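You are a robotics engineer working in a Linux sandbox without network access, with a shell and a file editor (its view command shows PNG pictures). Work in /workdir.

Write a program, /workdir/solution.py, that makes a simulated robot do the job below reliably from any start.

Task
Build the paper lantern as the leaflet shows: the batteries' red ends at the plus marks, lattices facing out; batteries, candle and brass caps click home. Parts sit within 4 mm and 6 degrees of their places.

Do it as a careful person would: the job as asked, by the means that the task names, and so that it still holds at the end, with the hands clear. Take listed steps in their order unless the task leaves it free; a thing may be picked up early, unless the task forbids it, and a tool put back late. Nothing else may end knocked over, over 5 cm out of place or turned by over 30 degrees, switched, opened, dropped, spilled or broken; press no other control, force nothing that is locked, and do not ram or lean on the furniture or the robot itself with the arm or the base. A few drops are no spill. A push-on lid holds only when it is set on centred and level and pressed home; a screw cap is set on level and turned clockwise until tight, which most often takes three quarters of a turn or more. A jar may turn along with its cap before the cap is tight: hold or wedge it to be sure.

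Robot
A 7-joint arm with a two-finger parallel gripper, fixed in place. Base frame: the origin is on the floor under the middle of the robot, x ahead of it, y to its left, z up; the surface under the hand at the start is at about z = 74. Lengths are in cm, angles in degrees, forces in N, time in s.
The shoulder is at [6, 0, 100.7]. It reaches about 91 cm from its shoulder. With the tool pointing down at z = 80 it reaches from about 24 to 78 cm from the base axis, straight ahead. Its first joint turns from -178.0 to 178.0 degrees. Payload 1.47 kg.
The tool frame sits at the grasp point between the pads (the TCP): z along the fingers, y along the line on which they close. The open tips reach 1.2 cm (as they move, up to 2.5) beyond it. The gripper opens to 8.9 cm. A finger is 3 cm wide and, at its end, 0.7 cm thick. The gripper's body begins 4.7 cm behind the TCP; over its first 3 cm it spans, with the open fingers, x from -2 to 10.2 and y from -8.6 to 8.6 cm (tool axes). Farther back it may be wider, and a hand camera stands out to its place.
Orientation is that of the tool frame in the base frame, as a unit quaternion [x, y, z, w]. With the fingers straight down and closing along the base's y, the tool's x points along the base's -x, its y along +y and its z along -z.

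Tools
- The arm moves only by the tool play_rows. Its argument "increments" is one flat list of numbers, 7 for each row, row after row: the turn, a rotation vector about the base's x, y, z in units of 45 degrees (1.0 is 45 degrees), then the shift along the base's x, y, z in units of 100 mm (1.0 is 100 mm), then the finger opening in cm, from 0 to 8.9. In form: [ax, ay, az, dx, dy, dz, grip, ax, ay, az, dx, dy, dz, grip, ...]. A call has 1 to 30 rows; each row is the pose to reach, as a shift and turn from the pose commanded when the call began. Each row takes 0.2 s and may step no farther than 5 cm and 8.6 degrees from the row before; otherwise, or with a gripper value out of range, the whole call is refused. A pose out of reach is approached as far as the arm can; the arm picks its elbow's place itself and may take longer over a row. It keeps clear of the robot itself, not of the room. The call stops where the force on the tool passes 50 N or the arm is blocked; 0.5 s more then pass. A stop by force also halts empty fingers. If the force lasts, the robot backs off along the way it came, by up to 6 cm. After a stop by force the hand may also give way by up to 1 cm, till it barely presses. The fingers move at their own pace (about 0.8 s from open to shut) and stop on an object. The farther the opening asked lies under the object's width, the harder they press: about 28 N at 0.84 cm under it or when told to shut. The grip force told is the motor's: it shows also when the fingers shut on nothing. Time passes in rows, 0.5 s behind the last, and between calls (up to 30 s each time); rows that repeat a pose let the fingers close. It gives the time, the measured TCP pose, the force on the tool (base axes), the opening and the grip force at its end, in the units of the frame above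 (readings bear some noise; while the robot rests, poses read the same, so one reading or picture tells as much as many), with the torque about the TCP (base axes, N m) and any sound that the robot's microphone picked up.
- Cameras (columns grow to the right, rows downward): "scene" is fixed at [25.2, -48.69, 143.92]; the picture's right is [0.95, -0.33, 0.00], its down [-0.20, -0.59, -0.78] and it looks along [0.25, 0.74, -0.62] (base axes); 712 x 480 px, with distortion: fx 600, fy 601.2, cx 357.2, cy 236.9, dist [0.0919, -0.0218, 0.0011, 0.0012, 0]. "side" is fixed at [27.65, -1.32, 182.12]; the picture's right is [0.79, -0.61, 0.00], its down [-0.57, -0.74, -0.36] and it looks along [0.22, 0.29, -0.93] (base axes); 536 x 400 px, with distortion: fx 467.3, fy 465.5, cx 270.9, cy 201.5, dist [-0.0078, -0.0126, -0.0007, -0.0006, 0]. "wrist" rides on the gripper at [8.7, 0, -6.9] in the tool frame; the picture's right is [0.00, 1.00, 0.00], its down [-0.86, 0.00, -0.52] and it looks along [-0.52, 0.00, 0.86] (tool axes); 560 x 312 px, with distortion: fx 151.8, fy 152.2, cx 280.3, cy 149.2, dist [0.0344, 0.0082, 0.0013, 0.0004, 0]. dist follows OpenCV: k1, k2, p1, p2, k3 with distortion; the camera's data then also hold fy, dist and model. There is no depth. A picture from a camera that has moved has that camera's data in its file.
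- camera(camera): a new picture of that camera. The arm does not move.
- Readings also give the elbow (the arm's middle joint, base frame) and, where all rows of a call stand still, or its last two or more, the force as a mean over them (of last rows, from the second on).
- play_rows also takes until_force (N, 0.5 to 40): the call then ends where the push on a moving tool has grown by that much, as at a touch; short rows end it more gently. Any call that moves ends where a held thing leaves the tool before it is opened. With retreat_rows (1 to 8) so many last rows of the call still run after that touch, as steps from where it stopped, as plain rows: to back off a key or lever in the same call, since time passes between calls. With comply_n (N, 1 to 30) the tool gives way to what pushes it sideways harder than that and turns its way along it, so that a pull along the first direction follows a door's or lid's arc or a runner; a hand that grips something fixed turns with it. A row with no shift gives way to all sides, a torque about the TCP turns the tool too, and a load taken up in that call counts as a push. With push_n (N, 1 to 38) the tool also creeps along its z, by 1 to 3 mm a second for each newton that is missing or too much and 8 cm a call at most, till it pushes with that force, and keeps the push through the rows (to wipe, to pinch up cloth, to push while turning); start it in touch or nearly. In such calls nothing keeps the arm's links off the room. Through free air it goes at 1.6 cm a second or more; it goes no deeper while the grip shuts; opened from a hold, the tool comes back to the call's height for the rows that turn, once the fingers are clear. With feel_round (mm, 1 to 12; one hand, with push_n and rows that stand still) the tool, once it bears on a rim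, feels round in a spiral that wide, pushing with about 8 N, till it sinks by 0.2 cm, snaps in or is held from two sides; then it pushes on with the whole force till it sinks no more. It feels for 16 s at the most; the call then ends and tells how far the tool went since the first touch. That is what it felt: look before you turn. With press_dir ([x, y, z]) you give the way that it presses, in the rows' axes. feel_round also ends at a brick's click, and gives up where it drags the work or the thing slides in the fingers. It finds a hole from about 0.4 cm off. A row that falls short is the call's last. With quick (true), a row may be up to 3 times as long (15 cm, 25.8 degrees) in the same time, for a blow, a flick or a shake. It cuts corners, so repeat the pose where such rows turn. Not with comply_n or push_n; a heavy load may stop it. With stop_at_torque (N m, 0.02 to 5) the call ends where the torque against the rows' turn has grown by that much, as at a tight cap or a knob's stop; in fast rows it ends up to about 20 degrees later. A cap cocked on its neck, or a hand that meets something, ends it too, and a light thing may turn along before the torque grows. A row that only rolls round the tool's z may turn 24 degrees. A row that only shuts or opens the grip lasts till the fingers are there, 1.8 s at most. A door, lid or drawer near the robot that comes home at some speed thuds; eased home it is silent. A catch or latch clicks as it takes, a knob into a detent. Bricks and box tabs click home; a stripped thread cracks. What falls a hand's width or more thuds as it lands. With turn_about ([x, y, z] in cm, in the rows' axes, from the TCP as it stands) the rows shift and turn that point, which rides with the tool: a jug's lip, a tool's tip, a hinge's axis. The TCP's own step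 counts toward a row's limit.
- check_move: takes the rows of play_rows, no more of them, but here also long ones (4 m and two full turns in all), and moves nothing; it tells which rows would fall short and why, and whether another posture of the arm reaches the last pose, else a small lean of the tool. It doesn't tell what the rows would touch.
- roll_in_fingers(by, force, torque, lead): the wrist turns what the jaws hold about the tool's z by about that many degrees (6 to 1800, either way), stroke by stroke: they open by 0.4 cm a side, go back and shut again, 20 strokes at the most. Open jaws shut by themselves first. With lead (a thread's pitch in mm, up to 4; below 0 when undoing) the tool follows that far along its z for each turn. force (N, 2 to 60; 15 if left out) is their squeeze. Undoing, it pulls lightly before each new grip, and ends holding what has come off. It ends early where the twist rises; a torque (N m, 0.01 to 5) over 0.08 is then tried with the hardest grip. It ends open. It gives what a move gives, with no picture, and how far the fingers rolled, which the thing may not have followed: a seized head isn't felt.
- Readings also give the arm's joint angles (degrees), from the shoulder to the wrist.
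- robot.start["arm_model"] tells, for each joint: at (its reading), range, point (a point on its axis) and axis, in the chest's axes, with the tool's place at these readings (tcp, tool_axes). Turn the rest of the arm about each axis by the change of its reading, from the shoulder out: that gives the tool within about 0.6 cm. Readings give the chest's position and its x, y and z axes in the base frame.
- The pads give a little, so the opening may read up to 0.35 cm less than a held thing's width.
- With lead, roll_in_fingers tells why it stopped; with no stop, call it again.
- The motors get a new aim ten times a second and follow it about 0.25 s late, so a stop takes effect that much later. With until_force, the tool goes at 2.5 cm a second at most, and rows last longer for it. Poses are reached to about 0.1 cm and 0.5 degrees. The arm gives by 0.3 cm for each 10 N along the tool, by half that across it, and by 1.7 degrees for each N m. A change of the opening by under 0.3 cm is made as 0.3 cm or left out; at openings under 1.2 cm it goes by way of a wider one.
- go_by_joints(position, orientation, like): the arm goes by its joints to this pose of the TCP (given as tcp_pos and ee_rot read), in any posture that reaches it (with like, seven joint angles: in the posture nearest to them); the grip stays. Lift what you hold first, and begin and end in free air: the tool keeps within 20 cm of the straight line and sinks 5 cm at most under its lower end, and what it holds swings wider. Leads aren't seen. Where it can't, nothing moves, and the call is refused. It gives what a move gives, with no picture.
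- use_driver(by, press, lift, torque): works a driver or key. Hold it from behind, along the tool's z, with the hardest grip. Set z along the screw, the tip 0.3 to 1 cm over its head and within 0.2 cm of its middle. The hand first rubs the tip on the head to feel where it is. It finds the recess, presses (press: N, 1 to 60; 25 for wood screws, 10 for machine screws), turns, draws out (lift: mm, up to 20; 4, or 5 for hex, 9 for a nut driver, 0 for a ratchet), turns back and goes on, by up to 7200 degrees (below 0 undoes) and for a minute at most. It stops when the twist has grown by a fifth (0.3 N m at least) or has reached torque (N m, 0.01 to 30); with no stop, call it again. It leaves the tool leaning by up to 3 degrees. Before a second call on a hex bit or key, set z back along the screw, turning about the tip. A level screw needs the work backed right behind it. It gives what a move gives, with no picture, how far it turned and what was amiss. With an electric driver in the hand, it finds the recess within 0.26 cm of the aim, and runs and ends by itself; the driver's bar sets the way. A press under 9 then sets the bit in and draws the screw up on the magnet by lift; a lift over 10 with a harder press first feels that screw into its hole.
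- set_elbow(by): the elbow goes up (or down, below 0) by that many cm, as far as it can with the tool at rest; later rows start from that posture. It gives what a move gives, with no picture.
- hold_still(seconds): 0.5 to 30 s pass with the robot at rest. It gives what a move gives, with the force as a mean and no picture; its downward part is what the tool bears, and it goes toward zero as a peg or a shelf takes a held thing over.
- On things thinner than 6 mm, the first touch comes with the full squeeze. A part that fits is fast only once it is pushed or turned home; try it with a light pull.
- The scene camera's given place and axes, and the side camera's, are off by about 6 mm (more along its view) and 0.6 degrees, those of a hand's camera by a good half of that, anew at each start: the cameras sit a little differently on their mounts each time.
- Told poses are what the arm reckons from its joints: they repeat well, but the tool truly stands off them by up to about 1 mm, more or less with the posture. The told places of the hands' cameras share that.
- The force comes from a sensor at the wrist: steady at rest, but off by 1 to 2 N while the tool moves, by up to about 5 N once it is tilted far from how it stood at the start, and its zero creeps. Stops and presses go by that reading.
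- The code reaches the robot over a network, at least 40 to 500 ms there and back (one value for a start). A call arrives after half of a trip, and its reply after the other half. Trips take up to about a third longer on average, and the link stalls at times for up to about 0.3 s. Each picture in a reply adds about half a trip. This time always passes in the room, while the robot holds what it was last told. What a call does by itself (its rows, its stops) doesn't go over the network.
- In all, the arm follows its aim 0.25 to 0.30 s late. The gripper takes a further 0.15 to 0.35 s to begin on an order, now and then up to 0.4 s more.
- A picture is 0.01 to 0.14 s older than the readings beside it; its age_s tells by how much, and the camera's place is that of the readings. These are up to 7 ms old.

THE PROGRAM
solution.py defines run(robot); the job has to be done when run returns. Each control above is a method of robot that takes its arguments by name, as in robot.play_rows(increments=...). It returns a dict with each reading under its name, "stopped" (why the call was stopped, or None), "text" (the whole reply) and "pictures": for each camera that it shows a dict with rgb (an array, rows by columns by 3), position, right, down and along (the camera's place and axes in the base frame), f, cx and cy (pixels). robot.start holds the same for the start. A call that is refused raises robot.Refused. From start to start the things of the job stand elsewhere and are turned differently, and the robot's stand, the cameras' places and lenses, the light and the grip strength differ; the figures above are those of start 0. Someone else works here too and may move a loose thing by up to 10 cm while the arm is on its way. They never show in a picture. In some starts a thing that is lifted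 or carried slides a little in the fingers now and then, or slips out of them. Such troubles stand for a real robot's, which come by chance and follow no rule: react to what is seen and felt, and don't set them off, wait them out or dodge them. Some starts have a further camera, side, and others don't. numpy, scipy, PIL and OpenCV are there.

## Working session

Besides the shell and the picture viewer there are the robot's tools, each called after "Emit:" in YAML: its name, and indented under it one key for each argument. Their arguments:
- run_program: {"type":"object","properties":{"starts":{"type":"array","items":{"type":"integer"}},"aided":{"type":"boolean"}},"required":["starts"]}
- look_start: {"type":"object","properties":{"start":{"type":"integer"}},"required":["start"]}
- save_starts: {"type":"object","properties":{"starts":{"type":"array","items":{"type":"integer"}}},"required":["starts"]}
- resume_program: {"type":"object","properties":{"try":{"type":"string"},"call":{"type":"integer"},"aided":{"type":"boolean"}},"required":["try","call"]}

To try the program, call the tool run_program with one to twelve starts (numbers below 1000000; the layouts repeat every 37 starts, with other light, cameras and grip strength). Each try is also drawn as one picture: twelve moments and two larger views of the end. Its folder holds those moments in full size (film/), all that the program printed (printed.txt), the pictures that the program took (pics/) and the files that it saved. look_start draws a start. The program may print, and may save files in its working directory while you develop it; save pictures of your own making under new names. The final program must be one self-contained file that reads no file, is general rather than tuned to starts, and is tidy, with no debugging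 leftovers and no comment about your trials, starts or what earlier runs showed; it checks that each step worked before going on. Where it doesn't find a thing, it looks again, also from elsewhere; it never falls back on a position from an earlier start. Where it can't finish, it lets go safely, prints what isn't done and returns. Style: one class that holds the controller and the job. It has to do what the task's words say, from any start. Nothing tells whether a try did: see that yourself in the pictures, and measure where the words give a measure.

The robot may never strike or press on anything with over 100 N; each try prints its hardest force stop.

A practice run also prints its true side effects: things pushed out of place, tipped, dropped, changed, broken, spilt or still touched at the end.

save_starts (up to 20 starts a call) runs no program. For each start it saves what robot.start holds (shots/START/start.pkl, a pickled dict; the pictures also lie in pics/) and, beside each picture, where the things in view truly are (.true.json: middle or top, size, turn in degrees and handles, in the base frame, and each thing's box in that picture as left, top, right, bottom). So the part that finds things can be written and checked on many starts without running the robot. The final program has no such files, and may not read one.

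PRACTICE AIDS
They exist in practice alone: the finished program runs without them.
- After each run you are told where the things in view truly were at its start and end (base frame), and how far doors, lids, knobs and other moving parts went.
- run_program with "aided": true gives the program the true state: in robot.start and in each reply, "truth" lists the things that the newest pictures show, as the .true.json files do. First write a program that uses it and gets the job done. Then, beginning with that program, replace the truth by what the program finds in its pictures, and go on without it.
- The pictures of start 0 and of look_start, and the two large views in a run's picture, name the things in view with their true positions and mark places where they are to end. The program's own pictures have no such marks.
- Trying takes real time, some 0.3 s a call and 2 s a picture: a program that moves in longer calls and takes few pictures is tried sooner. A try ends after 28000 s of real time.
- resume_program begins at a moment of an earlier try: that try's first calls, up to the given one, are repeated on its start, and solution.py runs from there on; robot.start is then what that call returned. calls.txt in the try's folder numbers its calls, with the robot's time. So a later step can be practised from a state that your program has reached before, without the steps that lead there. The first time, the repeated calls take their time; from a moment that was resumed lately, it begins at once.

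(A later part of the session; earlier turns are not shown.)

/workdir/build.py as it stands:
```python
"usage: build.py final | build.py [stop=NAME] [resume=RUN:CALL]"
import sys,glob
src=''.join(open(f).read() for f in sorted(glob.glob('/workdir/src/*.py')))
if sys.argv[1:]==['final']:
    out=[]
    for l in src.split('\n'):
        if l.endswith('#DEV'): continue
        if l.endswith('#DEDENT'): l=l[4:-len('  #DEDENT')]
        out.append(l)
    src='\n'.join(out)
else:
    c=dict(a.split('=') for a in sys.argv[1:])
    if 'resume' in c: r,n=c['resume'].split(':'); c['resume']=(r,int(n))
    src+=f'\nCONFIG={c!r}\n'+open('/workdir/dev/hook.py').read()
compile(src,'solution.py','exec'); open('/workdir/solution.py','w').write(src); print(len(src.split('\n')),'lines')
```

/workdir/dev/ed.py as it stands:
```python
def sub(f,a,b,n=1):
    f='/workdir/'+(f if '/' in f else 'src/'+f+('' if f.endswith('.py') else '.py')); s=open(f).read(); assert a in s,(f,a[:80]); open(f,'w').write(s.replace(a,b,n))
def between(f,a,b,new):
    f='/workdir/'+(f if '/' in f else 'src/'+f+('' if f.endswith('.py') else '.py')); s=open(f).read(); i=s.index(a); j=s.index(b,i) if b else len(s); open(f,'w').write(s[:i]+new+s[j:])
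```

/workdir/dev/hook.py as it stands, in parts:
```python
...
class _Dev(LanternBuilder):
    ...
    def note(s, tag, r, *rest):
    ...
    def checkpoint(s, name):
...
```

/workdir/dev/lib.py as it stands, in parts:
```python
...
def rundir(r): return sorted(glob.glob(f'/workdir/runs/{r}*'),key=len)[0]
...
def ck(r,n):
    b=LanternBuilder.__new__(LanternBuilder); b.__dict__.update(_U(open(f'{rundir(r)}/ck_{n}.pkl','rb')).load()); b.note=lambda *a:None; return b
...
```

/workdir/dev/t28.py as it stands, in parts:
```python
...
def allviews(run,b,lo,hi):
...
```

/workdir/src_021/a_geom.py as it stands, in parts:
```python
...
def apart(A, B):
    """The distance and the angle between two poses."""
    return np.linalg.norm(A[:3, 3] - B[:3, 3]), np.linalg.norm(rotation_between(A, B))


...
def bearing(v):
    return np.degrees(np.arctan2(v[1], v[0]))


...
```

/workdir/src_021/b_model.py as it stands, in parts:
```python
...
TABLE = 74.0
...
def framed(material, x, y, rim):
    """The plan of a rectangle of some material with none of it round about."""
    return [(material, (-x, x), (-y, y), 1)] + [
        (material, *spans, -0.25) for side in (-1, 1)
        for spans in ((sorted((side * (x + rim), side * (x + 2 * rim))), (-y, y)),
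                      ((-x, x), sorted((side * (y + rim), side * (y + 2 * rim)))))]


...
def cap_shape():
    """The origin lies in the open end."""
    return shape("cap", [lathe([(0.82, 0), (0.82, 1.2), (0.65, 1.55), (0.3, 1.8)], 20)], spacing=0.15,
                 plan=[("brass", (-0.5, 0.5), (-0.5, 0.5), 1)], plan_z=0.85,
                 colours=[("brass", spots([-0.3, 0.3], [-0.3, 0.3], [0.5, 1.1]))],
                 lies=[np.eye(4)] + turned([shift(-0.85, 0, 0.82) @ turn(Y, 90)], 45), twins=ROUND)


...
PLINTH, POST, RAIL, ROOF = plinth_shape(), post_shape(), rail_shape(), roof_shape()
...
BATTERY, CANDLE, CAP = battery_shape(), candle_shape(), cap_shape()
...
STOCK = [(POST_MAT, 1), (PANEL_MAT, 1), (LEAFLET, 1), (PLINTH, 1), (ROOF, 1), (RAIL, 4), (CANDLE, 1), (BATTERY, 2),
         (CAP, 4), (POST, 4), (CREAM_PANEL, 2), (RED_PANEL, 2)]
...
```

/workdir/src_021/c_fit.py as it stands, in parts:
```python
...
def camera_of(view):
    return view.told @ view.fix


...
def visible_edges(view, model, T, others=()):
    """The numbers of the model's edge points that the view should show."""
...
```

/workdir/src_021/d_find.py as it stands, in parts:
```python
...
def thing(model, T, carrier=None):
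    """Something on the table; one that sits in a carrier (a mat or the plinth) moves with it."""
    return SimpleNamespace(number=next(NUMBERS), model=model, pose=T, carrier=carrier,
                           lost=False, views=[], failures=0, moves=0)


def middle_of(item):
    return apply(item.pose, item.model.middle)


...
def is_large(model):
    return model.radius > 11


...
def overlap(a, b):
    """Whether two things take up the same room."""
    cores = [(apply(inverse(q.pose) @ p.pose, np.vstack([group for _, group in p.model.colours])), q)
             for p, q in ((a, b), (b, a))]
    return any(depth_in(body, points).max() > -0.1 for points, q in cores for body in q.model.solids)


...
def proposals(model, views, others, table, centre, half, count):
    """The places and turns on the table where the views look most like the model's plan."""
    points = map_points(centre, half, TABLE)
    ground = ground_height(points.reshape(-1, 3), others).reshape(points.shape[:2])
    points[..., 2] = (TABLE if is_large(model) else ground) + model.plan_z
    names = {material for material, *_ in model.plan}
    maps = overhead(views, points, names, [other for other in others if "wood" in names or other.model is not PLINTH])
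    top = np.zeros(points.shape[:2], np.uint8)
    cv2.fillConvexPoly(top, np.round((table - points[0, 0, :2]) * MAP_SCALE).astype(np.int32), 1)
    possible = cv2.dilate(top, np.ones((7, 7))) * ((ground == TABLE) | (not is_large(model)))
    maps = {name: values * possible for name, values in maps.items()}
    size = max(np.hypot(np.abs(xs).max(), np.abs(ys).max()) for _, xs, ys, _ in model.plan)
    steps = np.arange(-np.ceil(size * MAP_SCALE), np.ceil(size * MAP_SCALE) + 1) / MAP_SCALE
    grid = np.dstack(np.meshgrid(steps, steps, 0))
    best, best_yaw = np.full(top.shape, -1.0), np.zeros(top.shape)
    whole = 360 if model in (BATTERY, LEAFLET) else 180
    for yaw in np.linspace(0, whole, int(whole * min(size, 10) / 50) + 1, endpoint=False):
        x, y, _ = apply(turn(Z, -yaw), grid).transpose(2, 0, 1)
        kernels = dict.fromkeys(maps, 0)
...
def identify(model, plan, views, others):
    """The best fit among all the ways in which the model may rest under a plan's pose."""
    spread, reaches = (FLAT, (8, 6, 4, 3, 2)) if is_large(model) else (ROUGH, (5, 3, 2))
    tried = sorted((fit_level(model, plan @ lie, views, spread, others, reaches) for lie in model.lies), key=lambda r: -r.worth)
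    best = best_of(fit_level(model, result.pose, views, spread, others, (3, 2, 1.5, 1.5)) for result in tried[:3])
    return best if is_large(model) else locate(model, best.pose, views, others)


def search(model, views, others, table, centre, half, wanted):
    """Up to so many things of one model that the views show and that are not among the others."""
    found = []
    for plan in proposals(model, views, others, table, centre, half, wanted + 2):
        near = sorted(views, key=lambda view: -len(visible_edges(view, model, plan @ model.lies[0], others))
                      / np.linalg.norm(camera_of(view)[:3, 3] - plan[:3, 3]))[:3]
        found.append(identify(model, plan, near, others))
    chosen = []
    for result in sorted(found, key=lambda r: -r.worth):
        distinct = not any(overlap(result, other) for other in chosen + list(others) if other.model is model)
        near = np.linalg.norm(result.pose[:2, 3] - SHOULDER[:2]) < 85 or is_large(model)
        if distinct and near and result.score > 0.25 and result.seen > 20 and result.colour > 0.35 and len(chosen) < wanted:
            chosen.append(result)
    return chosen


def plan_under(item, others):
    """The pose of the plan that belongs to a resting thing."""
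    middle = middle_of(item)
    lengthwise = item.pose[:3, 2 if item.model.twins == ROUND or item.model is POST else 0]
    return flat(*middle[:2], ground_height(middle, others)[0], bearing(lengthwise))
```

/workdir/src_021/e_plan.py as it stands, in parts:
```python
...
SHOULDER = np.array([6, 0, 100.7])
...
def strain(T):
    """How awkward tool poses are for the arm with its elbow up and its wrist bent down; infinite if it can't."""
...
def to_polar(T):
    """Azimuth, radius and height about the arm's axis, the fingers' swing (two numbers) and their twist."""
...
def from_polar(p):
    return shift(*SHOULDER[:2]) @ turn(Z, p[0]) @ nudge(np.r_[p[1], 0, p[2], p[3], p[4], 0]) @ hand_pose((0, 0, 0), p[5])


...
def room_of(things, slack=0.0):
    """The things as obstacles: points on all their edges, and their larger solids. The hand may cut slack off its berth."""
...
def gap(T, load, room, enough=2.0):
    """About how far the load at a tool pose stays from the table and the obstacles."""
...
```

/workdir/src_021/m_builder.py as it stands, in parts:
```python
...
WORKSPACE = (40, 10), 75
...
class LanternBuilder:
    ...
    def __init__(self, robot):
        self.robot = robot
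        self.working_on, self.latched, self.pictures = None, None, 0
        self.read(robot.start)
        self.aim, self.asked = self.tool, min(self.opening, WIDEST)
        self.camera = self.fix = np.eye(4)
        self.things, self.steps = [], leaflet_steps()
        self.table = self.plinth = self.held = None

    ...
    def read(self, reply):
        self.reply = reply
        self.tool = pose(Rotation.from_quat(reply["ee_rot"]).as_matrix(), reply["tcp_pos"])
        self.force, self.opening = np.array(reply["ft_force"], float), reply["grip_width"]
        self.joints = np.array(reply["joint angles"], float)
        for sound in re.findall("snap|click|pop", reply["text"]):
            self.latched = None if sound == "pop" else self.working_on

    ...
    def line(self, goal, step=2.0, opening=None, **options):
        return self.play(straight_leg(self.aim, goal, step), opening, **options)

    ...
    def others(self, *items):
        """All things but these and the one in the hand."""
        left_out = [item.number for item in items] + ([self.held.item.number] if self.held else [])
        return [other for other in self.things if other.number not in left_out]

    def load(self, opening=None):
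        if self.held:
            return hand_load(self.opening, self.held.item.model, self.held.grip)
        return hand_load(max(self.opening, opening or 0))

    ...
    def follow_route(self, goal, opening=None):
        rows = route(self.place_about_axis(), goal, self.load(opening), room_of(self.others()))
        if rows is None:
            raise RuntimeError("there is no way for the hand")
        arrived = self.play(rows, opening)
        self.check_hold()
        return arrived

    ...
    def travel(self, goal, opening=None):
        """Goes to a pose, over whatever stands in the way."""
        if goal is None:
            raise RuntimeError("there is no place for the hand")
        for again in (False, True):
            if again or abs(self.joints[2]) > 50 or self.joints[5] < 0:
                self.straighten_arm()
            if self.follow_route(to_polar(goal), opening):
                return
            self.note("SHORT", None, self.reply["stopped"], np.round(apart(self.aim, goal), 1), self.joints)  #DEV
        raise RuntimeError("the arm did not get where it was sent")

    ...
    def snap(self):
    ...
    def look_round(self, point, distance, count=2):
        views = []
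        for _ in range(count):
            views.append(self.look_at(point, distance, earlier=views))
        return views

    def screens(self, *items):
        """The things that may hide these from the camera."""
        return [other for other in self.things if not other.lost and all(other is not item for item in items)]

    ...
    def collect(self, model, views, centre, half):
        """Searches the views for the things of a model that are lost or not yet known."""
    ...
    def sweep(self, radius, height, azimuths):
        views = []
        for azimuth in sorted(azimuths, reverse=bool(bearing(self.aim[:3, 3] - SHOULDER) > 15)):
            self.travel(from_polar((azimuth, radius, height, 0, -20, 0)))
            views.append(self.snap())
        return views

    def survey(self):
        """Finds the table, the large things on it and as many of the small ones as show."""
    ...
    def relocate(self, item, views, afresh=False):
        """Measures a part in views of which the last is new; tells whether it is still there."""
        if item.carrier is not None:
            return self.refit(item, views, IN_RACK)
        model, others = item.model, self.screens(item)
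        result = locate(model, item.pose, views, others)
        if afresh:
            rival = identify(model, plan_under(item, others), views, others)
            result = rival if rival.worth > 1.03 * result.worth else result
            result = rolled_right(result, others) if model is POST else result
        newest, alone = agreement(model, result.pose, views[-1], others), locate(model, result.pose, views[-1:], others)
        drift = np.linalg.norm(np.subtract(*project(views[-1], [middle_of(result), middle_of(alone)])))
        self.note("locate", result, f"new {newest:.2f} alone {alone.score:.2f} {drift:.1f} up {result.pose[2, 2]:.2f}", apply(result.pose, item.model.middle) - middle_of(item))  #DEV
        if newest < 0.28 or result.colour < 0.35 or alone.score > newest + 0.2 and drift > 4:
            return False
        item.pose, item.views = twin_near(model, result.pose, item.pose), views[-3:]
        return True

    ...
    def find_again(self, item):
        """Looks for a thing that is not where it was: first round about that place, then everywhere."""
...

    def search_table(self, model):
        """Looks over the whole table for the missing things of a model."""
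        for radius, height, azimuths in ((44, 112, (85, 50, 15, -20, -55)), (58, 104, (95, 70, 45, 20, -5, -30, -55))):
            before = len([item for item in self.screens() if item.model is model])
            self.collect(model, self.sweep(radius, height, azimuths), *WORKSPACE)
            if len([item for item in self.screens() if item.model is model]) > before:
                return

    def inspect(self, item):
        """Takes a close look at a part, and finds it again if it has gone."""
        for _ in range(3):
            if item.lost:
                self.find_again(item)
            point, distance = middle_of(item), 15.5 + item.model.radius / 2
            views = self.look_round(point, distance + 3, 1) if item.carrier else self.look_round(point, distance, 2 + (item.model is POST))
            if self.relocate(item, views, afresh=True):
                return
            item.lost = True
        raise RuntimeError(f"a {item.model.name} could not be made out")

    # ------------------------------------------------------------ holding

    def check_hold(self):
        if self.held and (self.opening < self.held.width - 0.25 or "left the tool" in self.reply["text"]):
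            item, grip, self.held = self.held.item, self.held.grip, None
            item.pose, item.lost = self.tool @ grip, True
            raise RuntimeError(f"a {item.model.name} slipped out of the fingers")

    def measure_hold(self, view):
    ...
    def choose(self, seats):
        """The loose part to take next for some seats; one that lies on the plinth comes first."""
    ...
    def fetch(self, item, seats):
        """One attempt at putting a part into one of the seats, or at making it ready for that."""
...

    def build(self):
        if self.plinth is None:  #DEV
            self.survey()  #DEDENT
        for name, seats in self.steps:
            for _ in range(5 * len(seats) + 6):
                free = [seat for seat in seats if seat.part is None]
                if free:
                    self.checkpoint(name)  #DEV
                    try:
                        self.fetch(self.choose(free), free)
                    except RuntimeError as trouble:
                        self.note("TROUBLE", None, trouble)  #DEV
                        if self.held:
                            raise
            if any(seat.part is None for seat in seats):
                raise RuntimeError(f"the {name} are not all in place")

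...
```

```bash
cd /workdir && cat > dev/lg.sh <<'E'
#!/bin/bash
# lg.sh RUN FROM TO [width]
awk -v a=$2 -v b=$3 '$1>=a && $1<=b' /workdir/runs/$1/log.txt | sed 's/ at\[/ [/; s/  */ /g; s/\[ /[/g' | cut -c1-${4:-150}
E
chmod +x dev/lg.sh; dev/lg.sh 021_start6 366 392; echo; dev/lg.sh 021_start7 412 466 | grep -v "plinth #"; sed -n '420,422p;461,462p' runs/021_start7/calls.log | cut -c1-300
```

```text
366 672s lowered H0.30 [0.5 -0.1 0.3]
367 679s swayed 1.1 0.25 [0.4 0. -0.8] [0.06, 0.05, -0.01]
368 681s lowered 0.18 [0.2 -0.1 0.3]
369 683s lowered H-0.01 [0.5 0.1 0. ]
372 686s plinth #126 plinth s0.48 c0.63 n2362 [38.17 -2.59 76.02] err[0.07 -0.19 0.02] yaw0 t0 30 [-0.01 0.06 0.04] 0.3 [0.02 0.02 0.08]
372 686s check #127 rail s0.65 c1.00 n367 [33.12 0.63 89.47] err[0.02 -0.07 0.07] yaw0 t180 0.11 [0.01 -0.01 0.07] [0.65 0.61 0.62 0.63 0.63 0.6 ]
372 686s --- upper rails cpu 45
376 694s locate #128 rail s0.72 c1.00 n629 [43.58 -30.47 75.03] err[-0.22 0.03 -0.37] yaw-1 t180 new 0.46 alone 0.62 1.2 up -0.94 [-0.28 0.1 -0.41]
376 694s TROUBLE there is no way to take a rail
376 694s --- upper rails cpu 46
381 701s locate #129 rail s0.73 c1.00 n960 [43.86 -30.52 75.41] err[0.06 -0.02 0.01] yaw-0 t180 new 0.69 alone 0.80 0.3 up -1.00 [0.29 -0.06 0.38]
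381 701s plan rail ('upper rails', 0) cost 0.9 open 3.8 gap 0.60 tilt 0/0 [-0. 0. -2.15 0. 0. 180. ]
383 704s locate #130 rail s0.74 c1.00 n1408 [43.86 -30.51 75.4 ] err[0.06 -0.01 0. ] yaw-0 t180 new 0.79 alone 0.79 0.0 up -1.00 [0. 0.02 -0. ]
388 711s hold #131 rail s0.76 c1.00 n437 [43.93 -30.53 79.11] err[0.03 -0.03 0.01] yaw-1 t180 [-0.04 0.01 -0.49] | alt 0.76 n437 [-0.04 0.01 -0.51] 2.
391 718s hold #132 rail s0.68 c0.89 n439 [43.24 -5.85 94.25] err[0.04 -0.05 0.05] yaw0 t180 [-0.01 0. 0.07] | alt 0.68 n437 [-0.01 0.01 0.03] 2.0
391 718s plinth #133 plinth s0.48 c0.35 n2626 [38.16 -2.58 75.98] err[0.06 -0.18 -0.02] yaw0 t0 1 [-0.01 0.01 0.01] -0.1 [0.02 0.01 0.09]

413 885s check #137 rail s0.77 c1.00 n336 [38.43 45.7 89.47] err[0.03 0.1 0.07] yaw1 t180 0.17 [-0.01 0.07 0.07] [0.77 0.7 0.7 0.77 0.72 0.69]
413 885s --- brass caps cpu 49
417 892s locate #138 cap s0.70 c1.00 n116 [-1.32 55.2 75.71] new 0.68 alone 0.75 0.5 up 1.00 [-0.01 0.09 0.02]
417 892s plan cap ('brass caps', 0) cost 1.2 open 3.4 gap 0.20 tilt 4/0 [0. 0. 2.7 68.88 166.3 0. ]
419 895s locate #139 cap s0.69 c1.00 n175 [-1.29 55.23 75.7 ] new 0.70 alone 0.70 0.0 up 1.00 [0.03 0.03 -0. ]
422 901s TROUBLE the fingers met something at a cap
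422 901s --- brass caps cpu 51
426 906s locate #140 cap s0.79 c1.00 n115 [-0.16 59.14 75.7 ] new 0.79 alone 0.83 0.5 up 1.00 [0.01 0.07 0. ]
426 906s plan cap ('brass caps', 0) cost 1.1 open 3.4 gap 0.20 tilt 0/0 [0. 0. 2.7 127.28 127.28 0. ]
428 909s locate #141 cap s0.80 c1.00 n174 [-0.14 59.13 75.71] new 0.84 alone 0.85 0.2 up 1.00 [0.01 -0.01 0. ]
433 917s hold #142 cap s0.85 c1.00 n41 [-0.14 59.11 79.44] [0. -0. 0.13] | alt 0.91 n40 [0.01 -0.01 7.72] 1.56
435 923s hold #143 cap s0.80 c1.00 n41 [51.29 41.89 95.38] [0.01 -0. 0.1 ] | alt 0.87 n40 [0. 0. 7.81] 1.56
437 928s probe [0 0] 0.23 [-0.11 0.08 -0.1 ] [-0.02 -0.01 0.23] [0.1 -0.6 -0.3]
438 931s lowered 0.16 [-0.2 -0.3 2.5]
441 934s check #146 cap s0.70 c1.00 n48 [51.24 41.88 91.11] 0.03 [0.02 0.01 0.01] [0.7 0.41 0.64 0.65 0.31 0.61]
448 946s pressed True 0.07 [-0.2 -1.3 15.1] 0.0
449 948s --- brass caps cpu 52
453 955s locate #147 cap s0.75 c1.00 n115 [20.98 62.6 75.7 ] new 0.78 alone 0.80 0.1 up 1.00 [0.1 -0.02 -0. ]
453 955s plan cap ('brass caps', 3) cost 1.4 open 3.4 gap 0.20 tilt 0/0 [0.3 0.52 2.7 155.88 90. 0. ]
455 959s locate #148 cap s0.71 c1.00 n173 [21. 62.59 75.7 ] new 0.70 alone 0.73 0.2 up 1.00 [0.02 -0.01 0. ]
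460 967s hold #149 cap s0.83 c0.91 n45 [20.99 62.61 79.36] [-0. -0.01 0.23] | alt 0.92 n46 [0.03 -0.04 8.34] 1.67
461 972s SHORT None [0.3 0.1] [40.8 5.9 1.1 108.5 -0.2 65.7 -5.4]
465 976s hold #150 cap s0.70 c0.89 n45 [43.03 33.05 95.06] [0.02 -0. 0.05] | alt 0.80 n45 [0.04 -0.07 0.54] 1.67
465 976s slid #151 cap s0.80 c0.88 n45 [43.04 33.06 95.13] [0.04 -0.07 0.54]
420 897.1 play_rows 1r g3.4  [-1.35, 55.17, 80.7] F [-0.1, -0.4, -0.3] T [0.07, -0.05, 0.01] w 3.4 0.0 [74, 30, 26, 107, -18, 46, -22] 
421 900.2 play_rows 11r g3.4 {'until_force': 5} [-1.28, 55.22, 77.76] F [-0.4, -0.2, 0.1] T [0.04, -0.08, 0.0] w 3.4 0.1 [77, 33, 23, 108, -19, 42, -22] 
422 901.4 play_rows 2r g3.4  [-1.31, 55.15, 80.74] F [-0.2, -0.5, 0.0] T [0.09, -0.07, 0.0] w 3.4 0.2 [76, 30, 24, 107, -18, 46, -23] 
461 972.0 play_rows 17r g0.7  [43.43, 33.43, 97.52] F [-0.3, -0.3, 0.0] T [0.05, -0.06, 0.0] w 1.67 22.9 [41, 6, 1, 108, 0, 66, -5] 
462 973.4 play_rows 3r g0.7  [43.51, 33.48, 101.54] F [0.3, -0.6, -0.9] T [0.09, 0.02, -0.01] w 1.67 23.0 [40, 5, 1, 103, 0, 72, -6] 
```

```bash
cd /workdir && cat > /tmp/e3.py <<'E'
exec(open('/workdir/dev/ed.py').read())
M='m_builder'
sub('b_model','''plan=[("brass", (-0.5, 0.5), (-0.5, 0.5), 1)], plan_z=0.85,''','''plan=framed("brass", 0.5, 0.5, 1.2), plan_z=0.85,''')
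sub('d_find','''    possible = cv2.dilate(top, np.ones((7, 7))) * ((ground == TABLE) | (not is_large(model)))
''','''    in_reach = np.linalg.norm(points[..., :2] - SHOULDER[:2], axis=2) < 88
    possible = cv2.dilate(top, np.ones((7, 7))) * (ground == TABLE if is_large(model) else in_reach)
''')
between('d_find','def search(model, views','def plan_under','''def convincing(result):
    """Whether a fit shows enough of the model, and that well enough, to be the thing itself."""
    least = 0.2 if is_large(result.model) else 0.3 if result.model in (CAP, CANDLE) else 0.44
    return result.worth > least and result.colour > 0.35 and result.seen > 18 * min(result.model.radius, 6)


def search(model, views, others, table, centre, half, wanted):
    """Up to so many things of one model that the views show and that are not among the others."""
    found = []
    for plan in proposals(model, views, others, table, centre, half, wanted + 3):
        near = sorted(views, key=lambda view: -len(visible_edges(view, model, plan @ model.lies[0], others))
                      / np.linalg.norm(camera_of(view)[:3, 3] - plan[:3, 3]))[:3]
        found.append(identify(model, plan, near, others))
    chosen = []
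    for result in sorted(filter(convincing, found), key=lambda r: -r.worth):
        if not any(overlap(result, other) for other in chosen + list(others) if other.model is model):
            chosen.append(result)
    return chosen[:wanted]


''')
sub(M,"if newest < 0.28 or result.colour < 0.35 or alone","if newest < 0.28 or not convincing(result) or alone")
between(M,'    def search_table(self, model):','    # ------------------------------------------------------------ holding','''    def search_table(self, model):
        """Looks over the whole table for the missing things of a model, each time from other places."""
        self.searches += 1
        before = sum(item.model is model for item in self.screens())
        for radius, height, step in ((42, 110, 32), (58, 102, 24), (36, 104, 32)):
            azimuths = np.arange(-65, 100, step) + self.searches * 0.38 % 1 * step
            self.collect(model, self.sweep(radius, height, azimuths), *WORKSPACE)
            if sum(item.model is model for item in self.screens()) > before:
                return

    def inspect(self, item):
        """Takes a close look at a part, and finds it again if it has gone."""
        last_known = item.pose
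        for _ in range(3):
            if item.lost:
                self.find_again(item)
            point, distance = middle_of(item), 15.5 + item.model.radius / 2
            views = self.look_round(point, distance + 3, 1) if item.carrier else self.look_round(point, distance, 2 + (item.model is POST))
            if self.relocate(item, views, afresh=True):
                return
            item.pose, item.lost = last_known, True
        raise RuntimeError(f"a {item.model.name} could not be made out")

''')
sub(M,"self.working_on, self.latched, self.pictures = None, None, 0","self.working_on = self.latched = None\n        self.pictures = self.searches = 0")
sub(M,'''            if self.follow_route(to_polar(goal), opening):
                return
''','''            arrived = self.follow_route(to_polar(goal), opening)
            distance, angle = apart(self.tool, goal)
            if 0.13 < distance < 0.6 and angle < 3 and not self.reply["stopped"]:
                self.note("resync", None, round(distance, 2), round(angle, 1))  #DEV
                self.aim = self.tool
                arrived = self.line(goal)
            if arrived:
                return
''')
between(M,'    def build(self):','            if any(seat.part is None for seat in seats):','''    def build(self):
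        if self.plinth is None:  #DEV
            self.survey()  #DEDENT
        for name, seats in self.steps:
            for _ in range(5 * len(seats) + 6):
                free = [seat for seat in seats if seat.part is None]
                if free:
                    self.checkpoint(name)  #DEV
                    item = self.choose(free)
                    try:
                        self.fetch(item, free)
                    except RuntimeError as trouble:
                        self.note("TROUBLE", None, trouble)  #DEV
                        if self.held or item.failures > 7:
                            raise
''')
sub(M,'''        for azimuth in sorted(azimuths, reverse=bool(bearing(self.aim[:3, 3] - SHOULDER) > 15)):
            self.travel(from_polar((azimuth, radius, height, 0, -20, 0)))
            views.append(self.snap())
''','''        for azimuth in sorted(azimuths, reverse=bool(bearing(self.aim[:3, 3] - SHOULDER) > 15)):
            T = from_polar((azimuth, radius, height, 0, -20, 0))
            if gap(T, self.load(), room_of(self.others())) > 1.5:
                self.travel(T)
                views.append(self.snap())
''')
E
python /tmp/e3.py && cat > dev/t29.py <<'E'
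"survey-level detection of small things on stored runs"
import sys
runs=sys.argv[1:]; sys.argv=[0,runs[0]]
exec(open('/workdir/dev/t28.py').read().split("if __name__")[0])
for run in runs:
    first=sorted(int(f.split('_')[-1][:-4]) for f in glob.glob(rundir(run)+'/ck_*'))[0]
    b=ck(run,first); V=allviews(run,b,0,first); V=V[:4]+V[-4:]
    old=b.things; b.things=[t for t in old if is_large(t.model) or t.carrier is not None]; b.held=None
    out=[]
    for m,c in STOCK[4:9]:
        r=search(m,V,b.things,b.table,*WORKSPACE,c); b.things+=[thing(m,x.pose) for x in r]
        out.append(f'{m.name} {len(r)}/{sum(t.model is m for t in old)} {min([x.worth for x in r] or [0]):.2f}')
    print(run,*out,sep=' | ',flush=True)
E
(python dev/t29.py 021_start2 021_start4 021_start20 016_start3 016_start8 016_start9 & python dev/t29.py 021_start6 021_start7 016_start10 016_start26 016_start27 016_start33; wait) 2>&1 | tail -20; python - <<'E'
exec(open('/workdir/dev/lib.py').read())
for r,h in ((42,110),(58,102),(36,104)): print(strain(from_polar((10,r,h,0,-20,0))), from_polar((0,r,h,0,-20,0))[:3,2])
E
```

```text
021_start6 | roof 1/1 0.80 | rail 4/4 0.57 | candle 1/1 0.42 | battery 2/2 0.77 | cap 4/4 0.59
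021_start2 | roof 1/1 0.75 | rail 4/4 0.62 | candle 1/1 0.41 | battery 2/2 0.57 | cap 4/1 0.57
021_start7 | roof 1/1 0.83 | rail 4/4 0.71 | candle 1/1 0.57 | battery 2/2 0.83 | cap 4/4 0.67
021_start4 | roof 1/1 0.84 | rail 4/4 0.69 | candle 1/1 0.55 | battery 2/2 0.64 | cap 4/4 0.71
016_start10 | roof 1/1 0.78 | rail 4/4 0.58 | candle 1/1 0.59 | battery 2/2 0.57 | cap 4/4 0.66
021_start20 | roof 1/1 0.74 | rail 4/4 0.50 | candle 1/1 0.49 | battery 2/2 0.68 | cap 4/4 0.59
016_start3 | roof 1/1 0.64 | rail 4/4 0.60 | candle 1/1 0.50 | battery 2/2 0.57 | cap 4/4 0.48
016_start26 | roof 1/1 0.87 | rail 4/4 0.71 | candle 1/1 0.58 | battery 2/2 0.75 | cap 4/4 0.65
016_start8 | roof 1/1 0.72 | rail 4/4 0.72 | candle 1/1 0.65 | battery 2/2 0.75 | cap 4/4 0.69
016_start27 | roof 1/1 0.76 | rail 4/4 0.69 | candle 1/1 0.59 | battery 2/2 0.84 | cap 4/4 0.57
016_start9 | roof 1/1 0.73 | rail 4/4 0.61 | candle 1/1 0.60 | battery 2/2 0.67 | cap 4/4 0.56
016_start33 | roof 1/1 0.80 | rail 4/4 0.69 | candle 1/1 0.58 | battery 2/2 0.69 | cap 4/4 0.66
0.0 [ 0.34 -0.   -0.94]
3.4150945850063756e-09 [ 0.34 -0.   -0.94]
4.829673078902933e-09 [ 0.34 -0.   -0.94]
```

```bash
cd /workdir && python - <<'E'
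exec(open('/workdir/dev/ed.py').read())
sub('m_builder',"item.pose, item.lost = last_known, True","item.pose, item.lost = item.pose if item.carrier else last_known, True")
E
python build.py
```

```text
2128 lines
```

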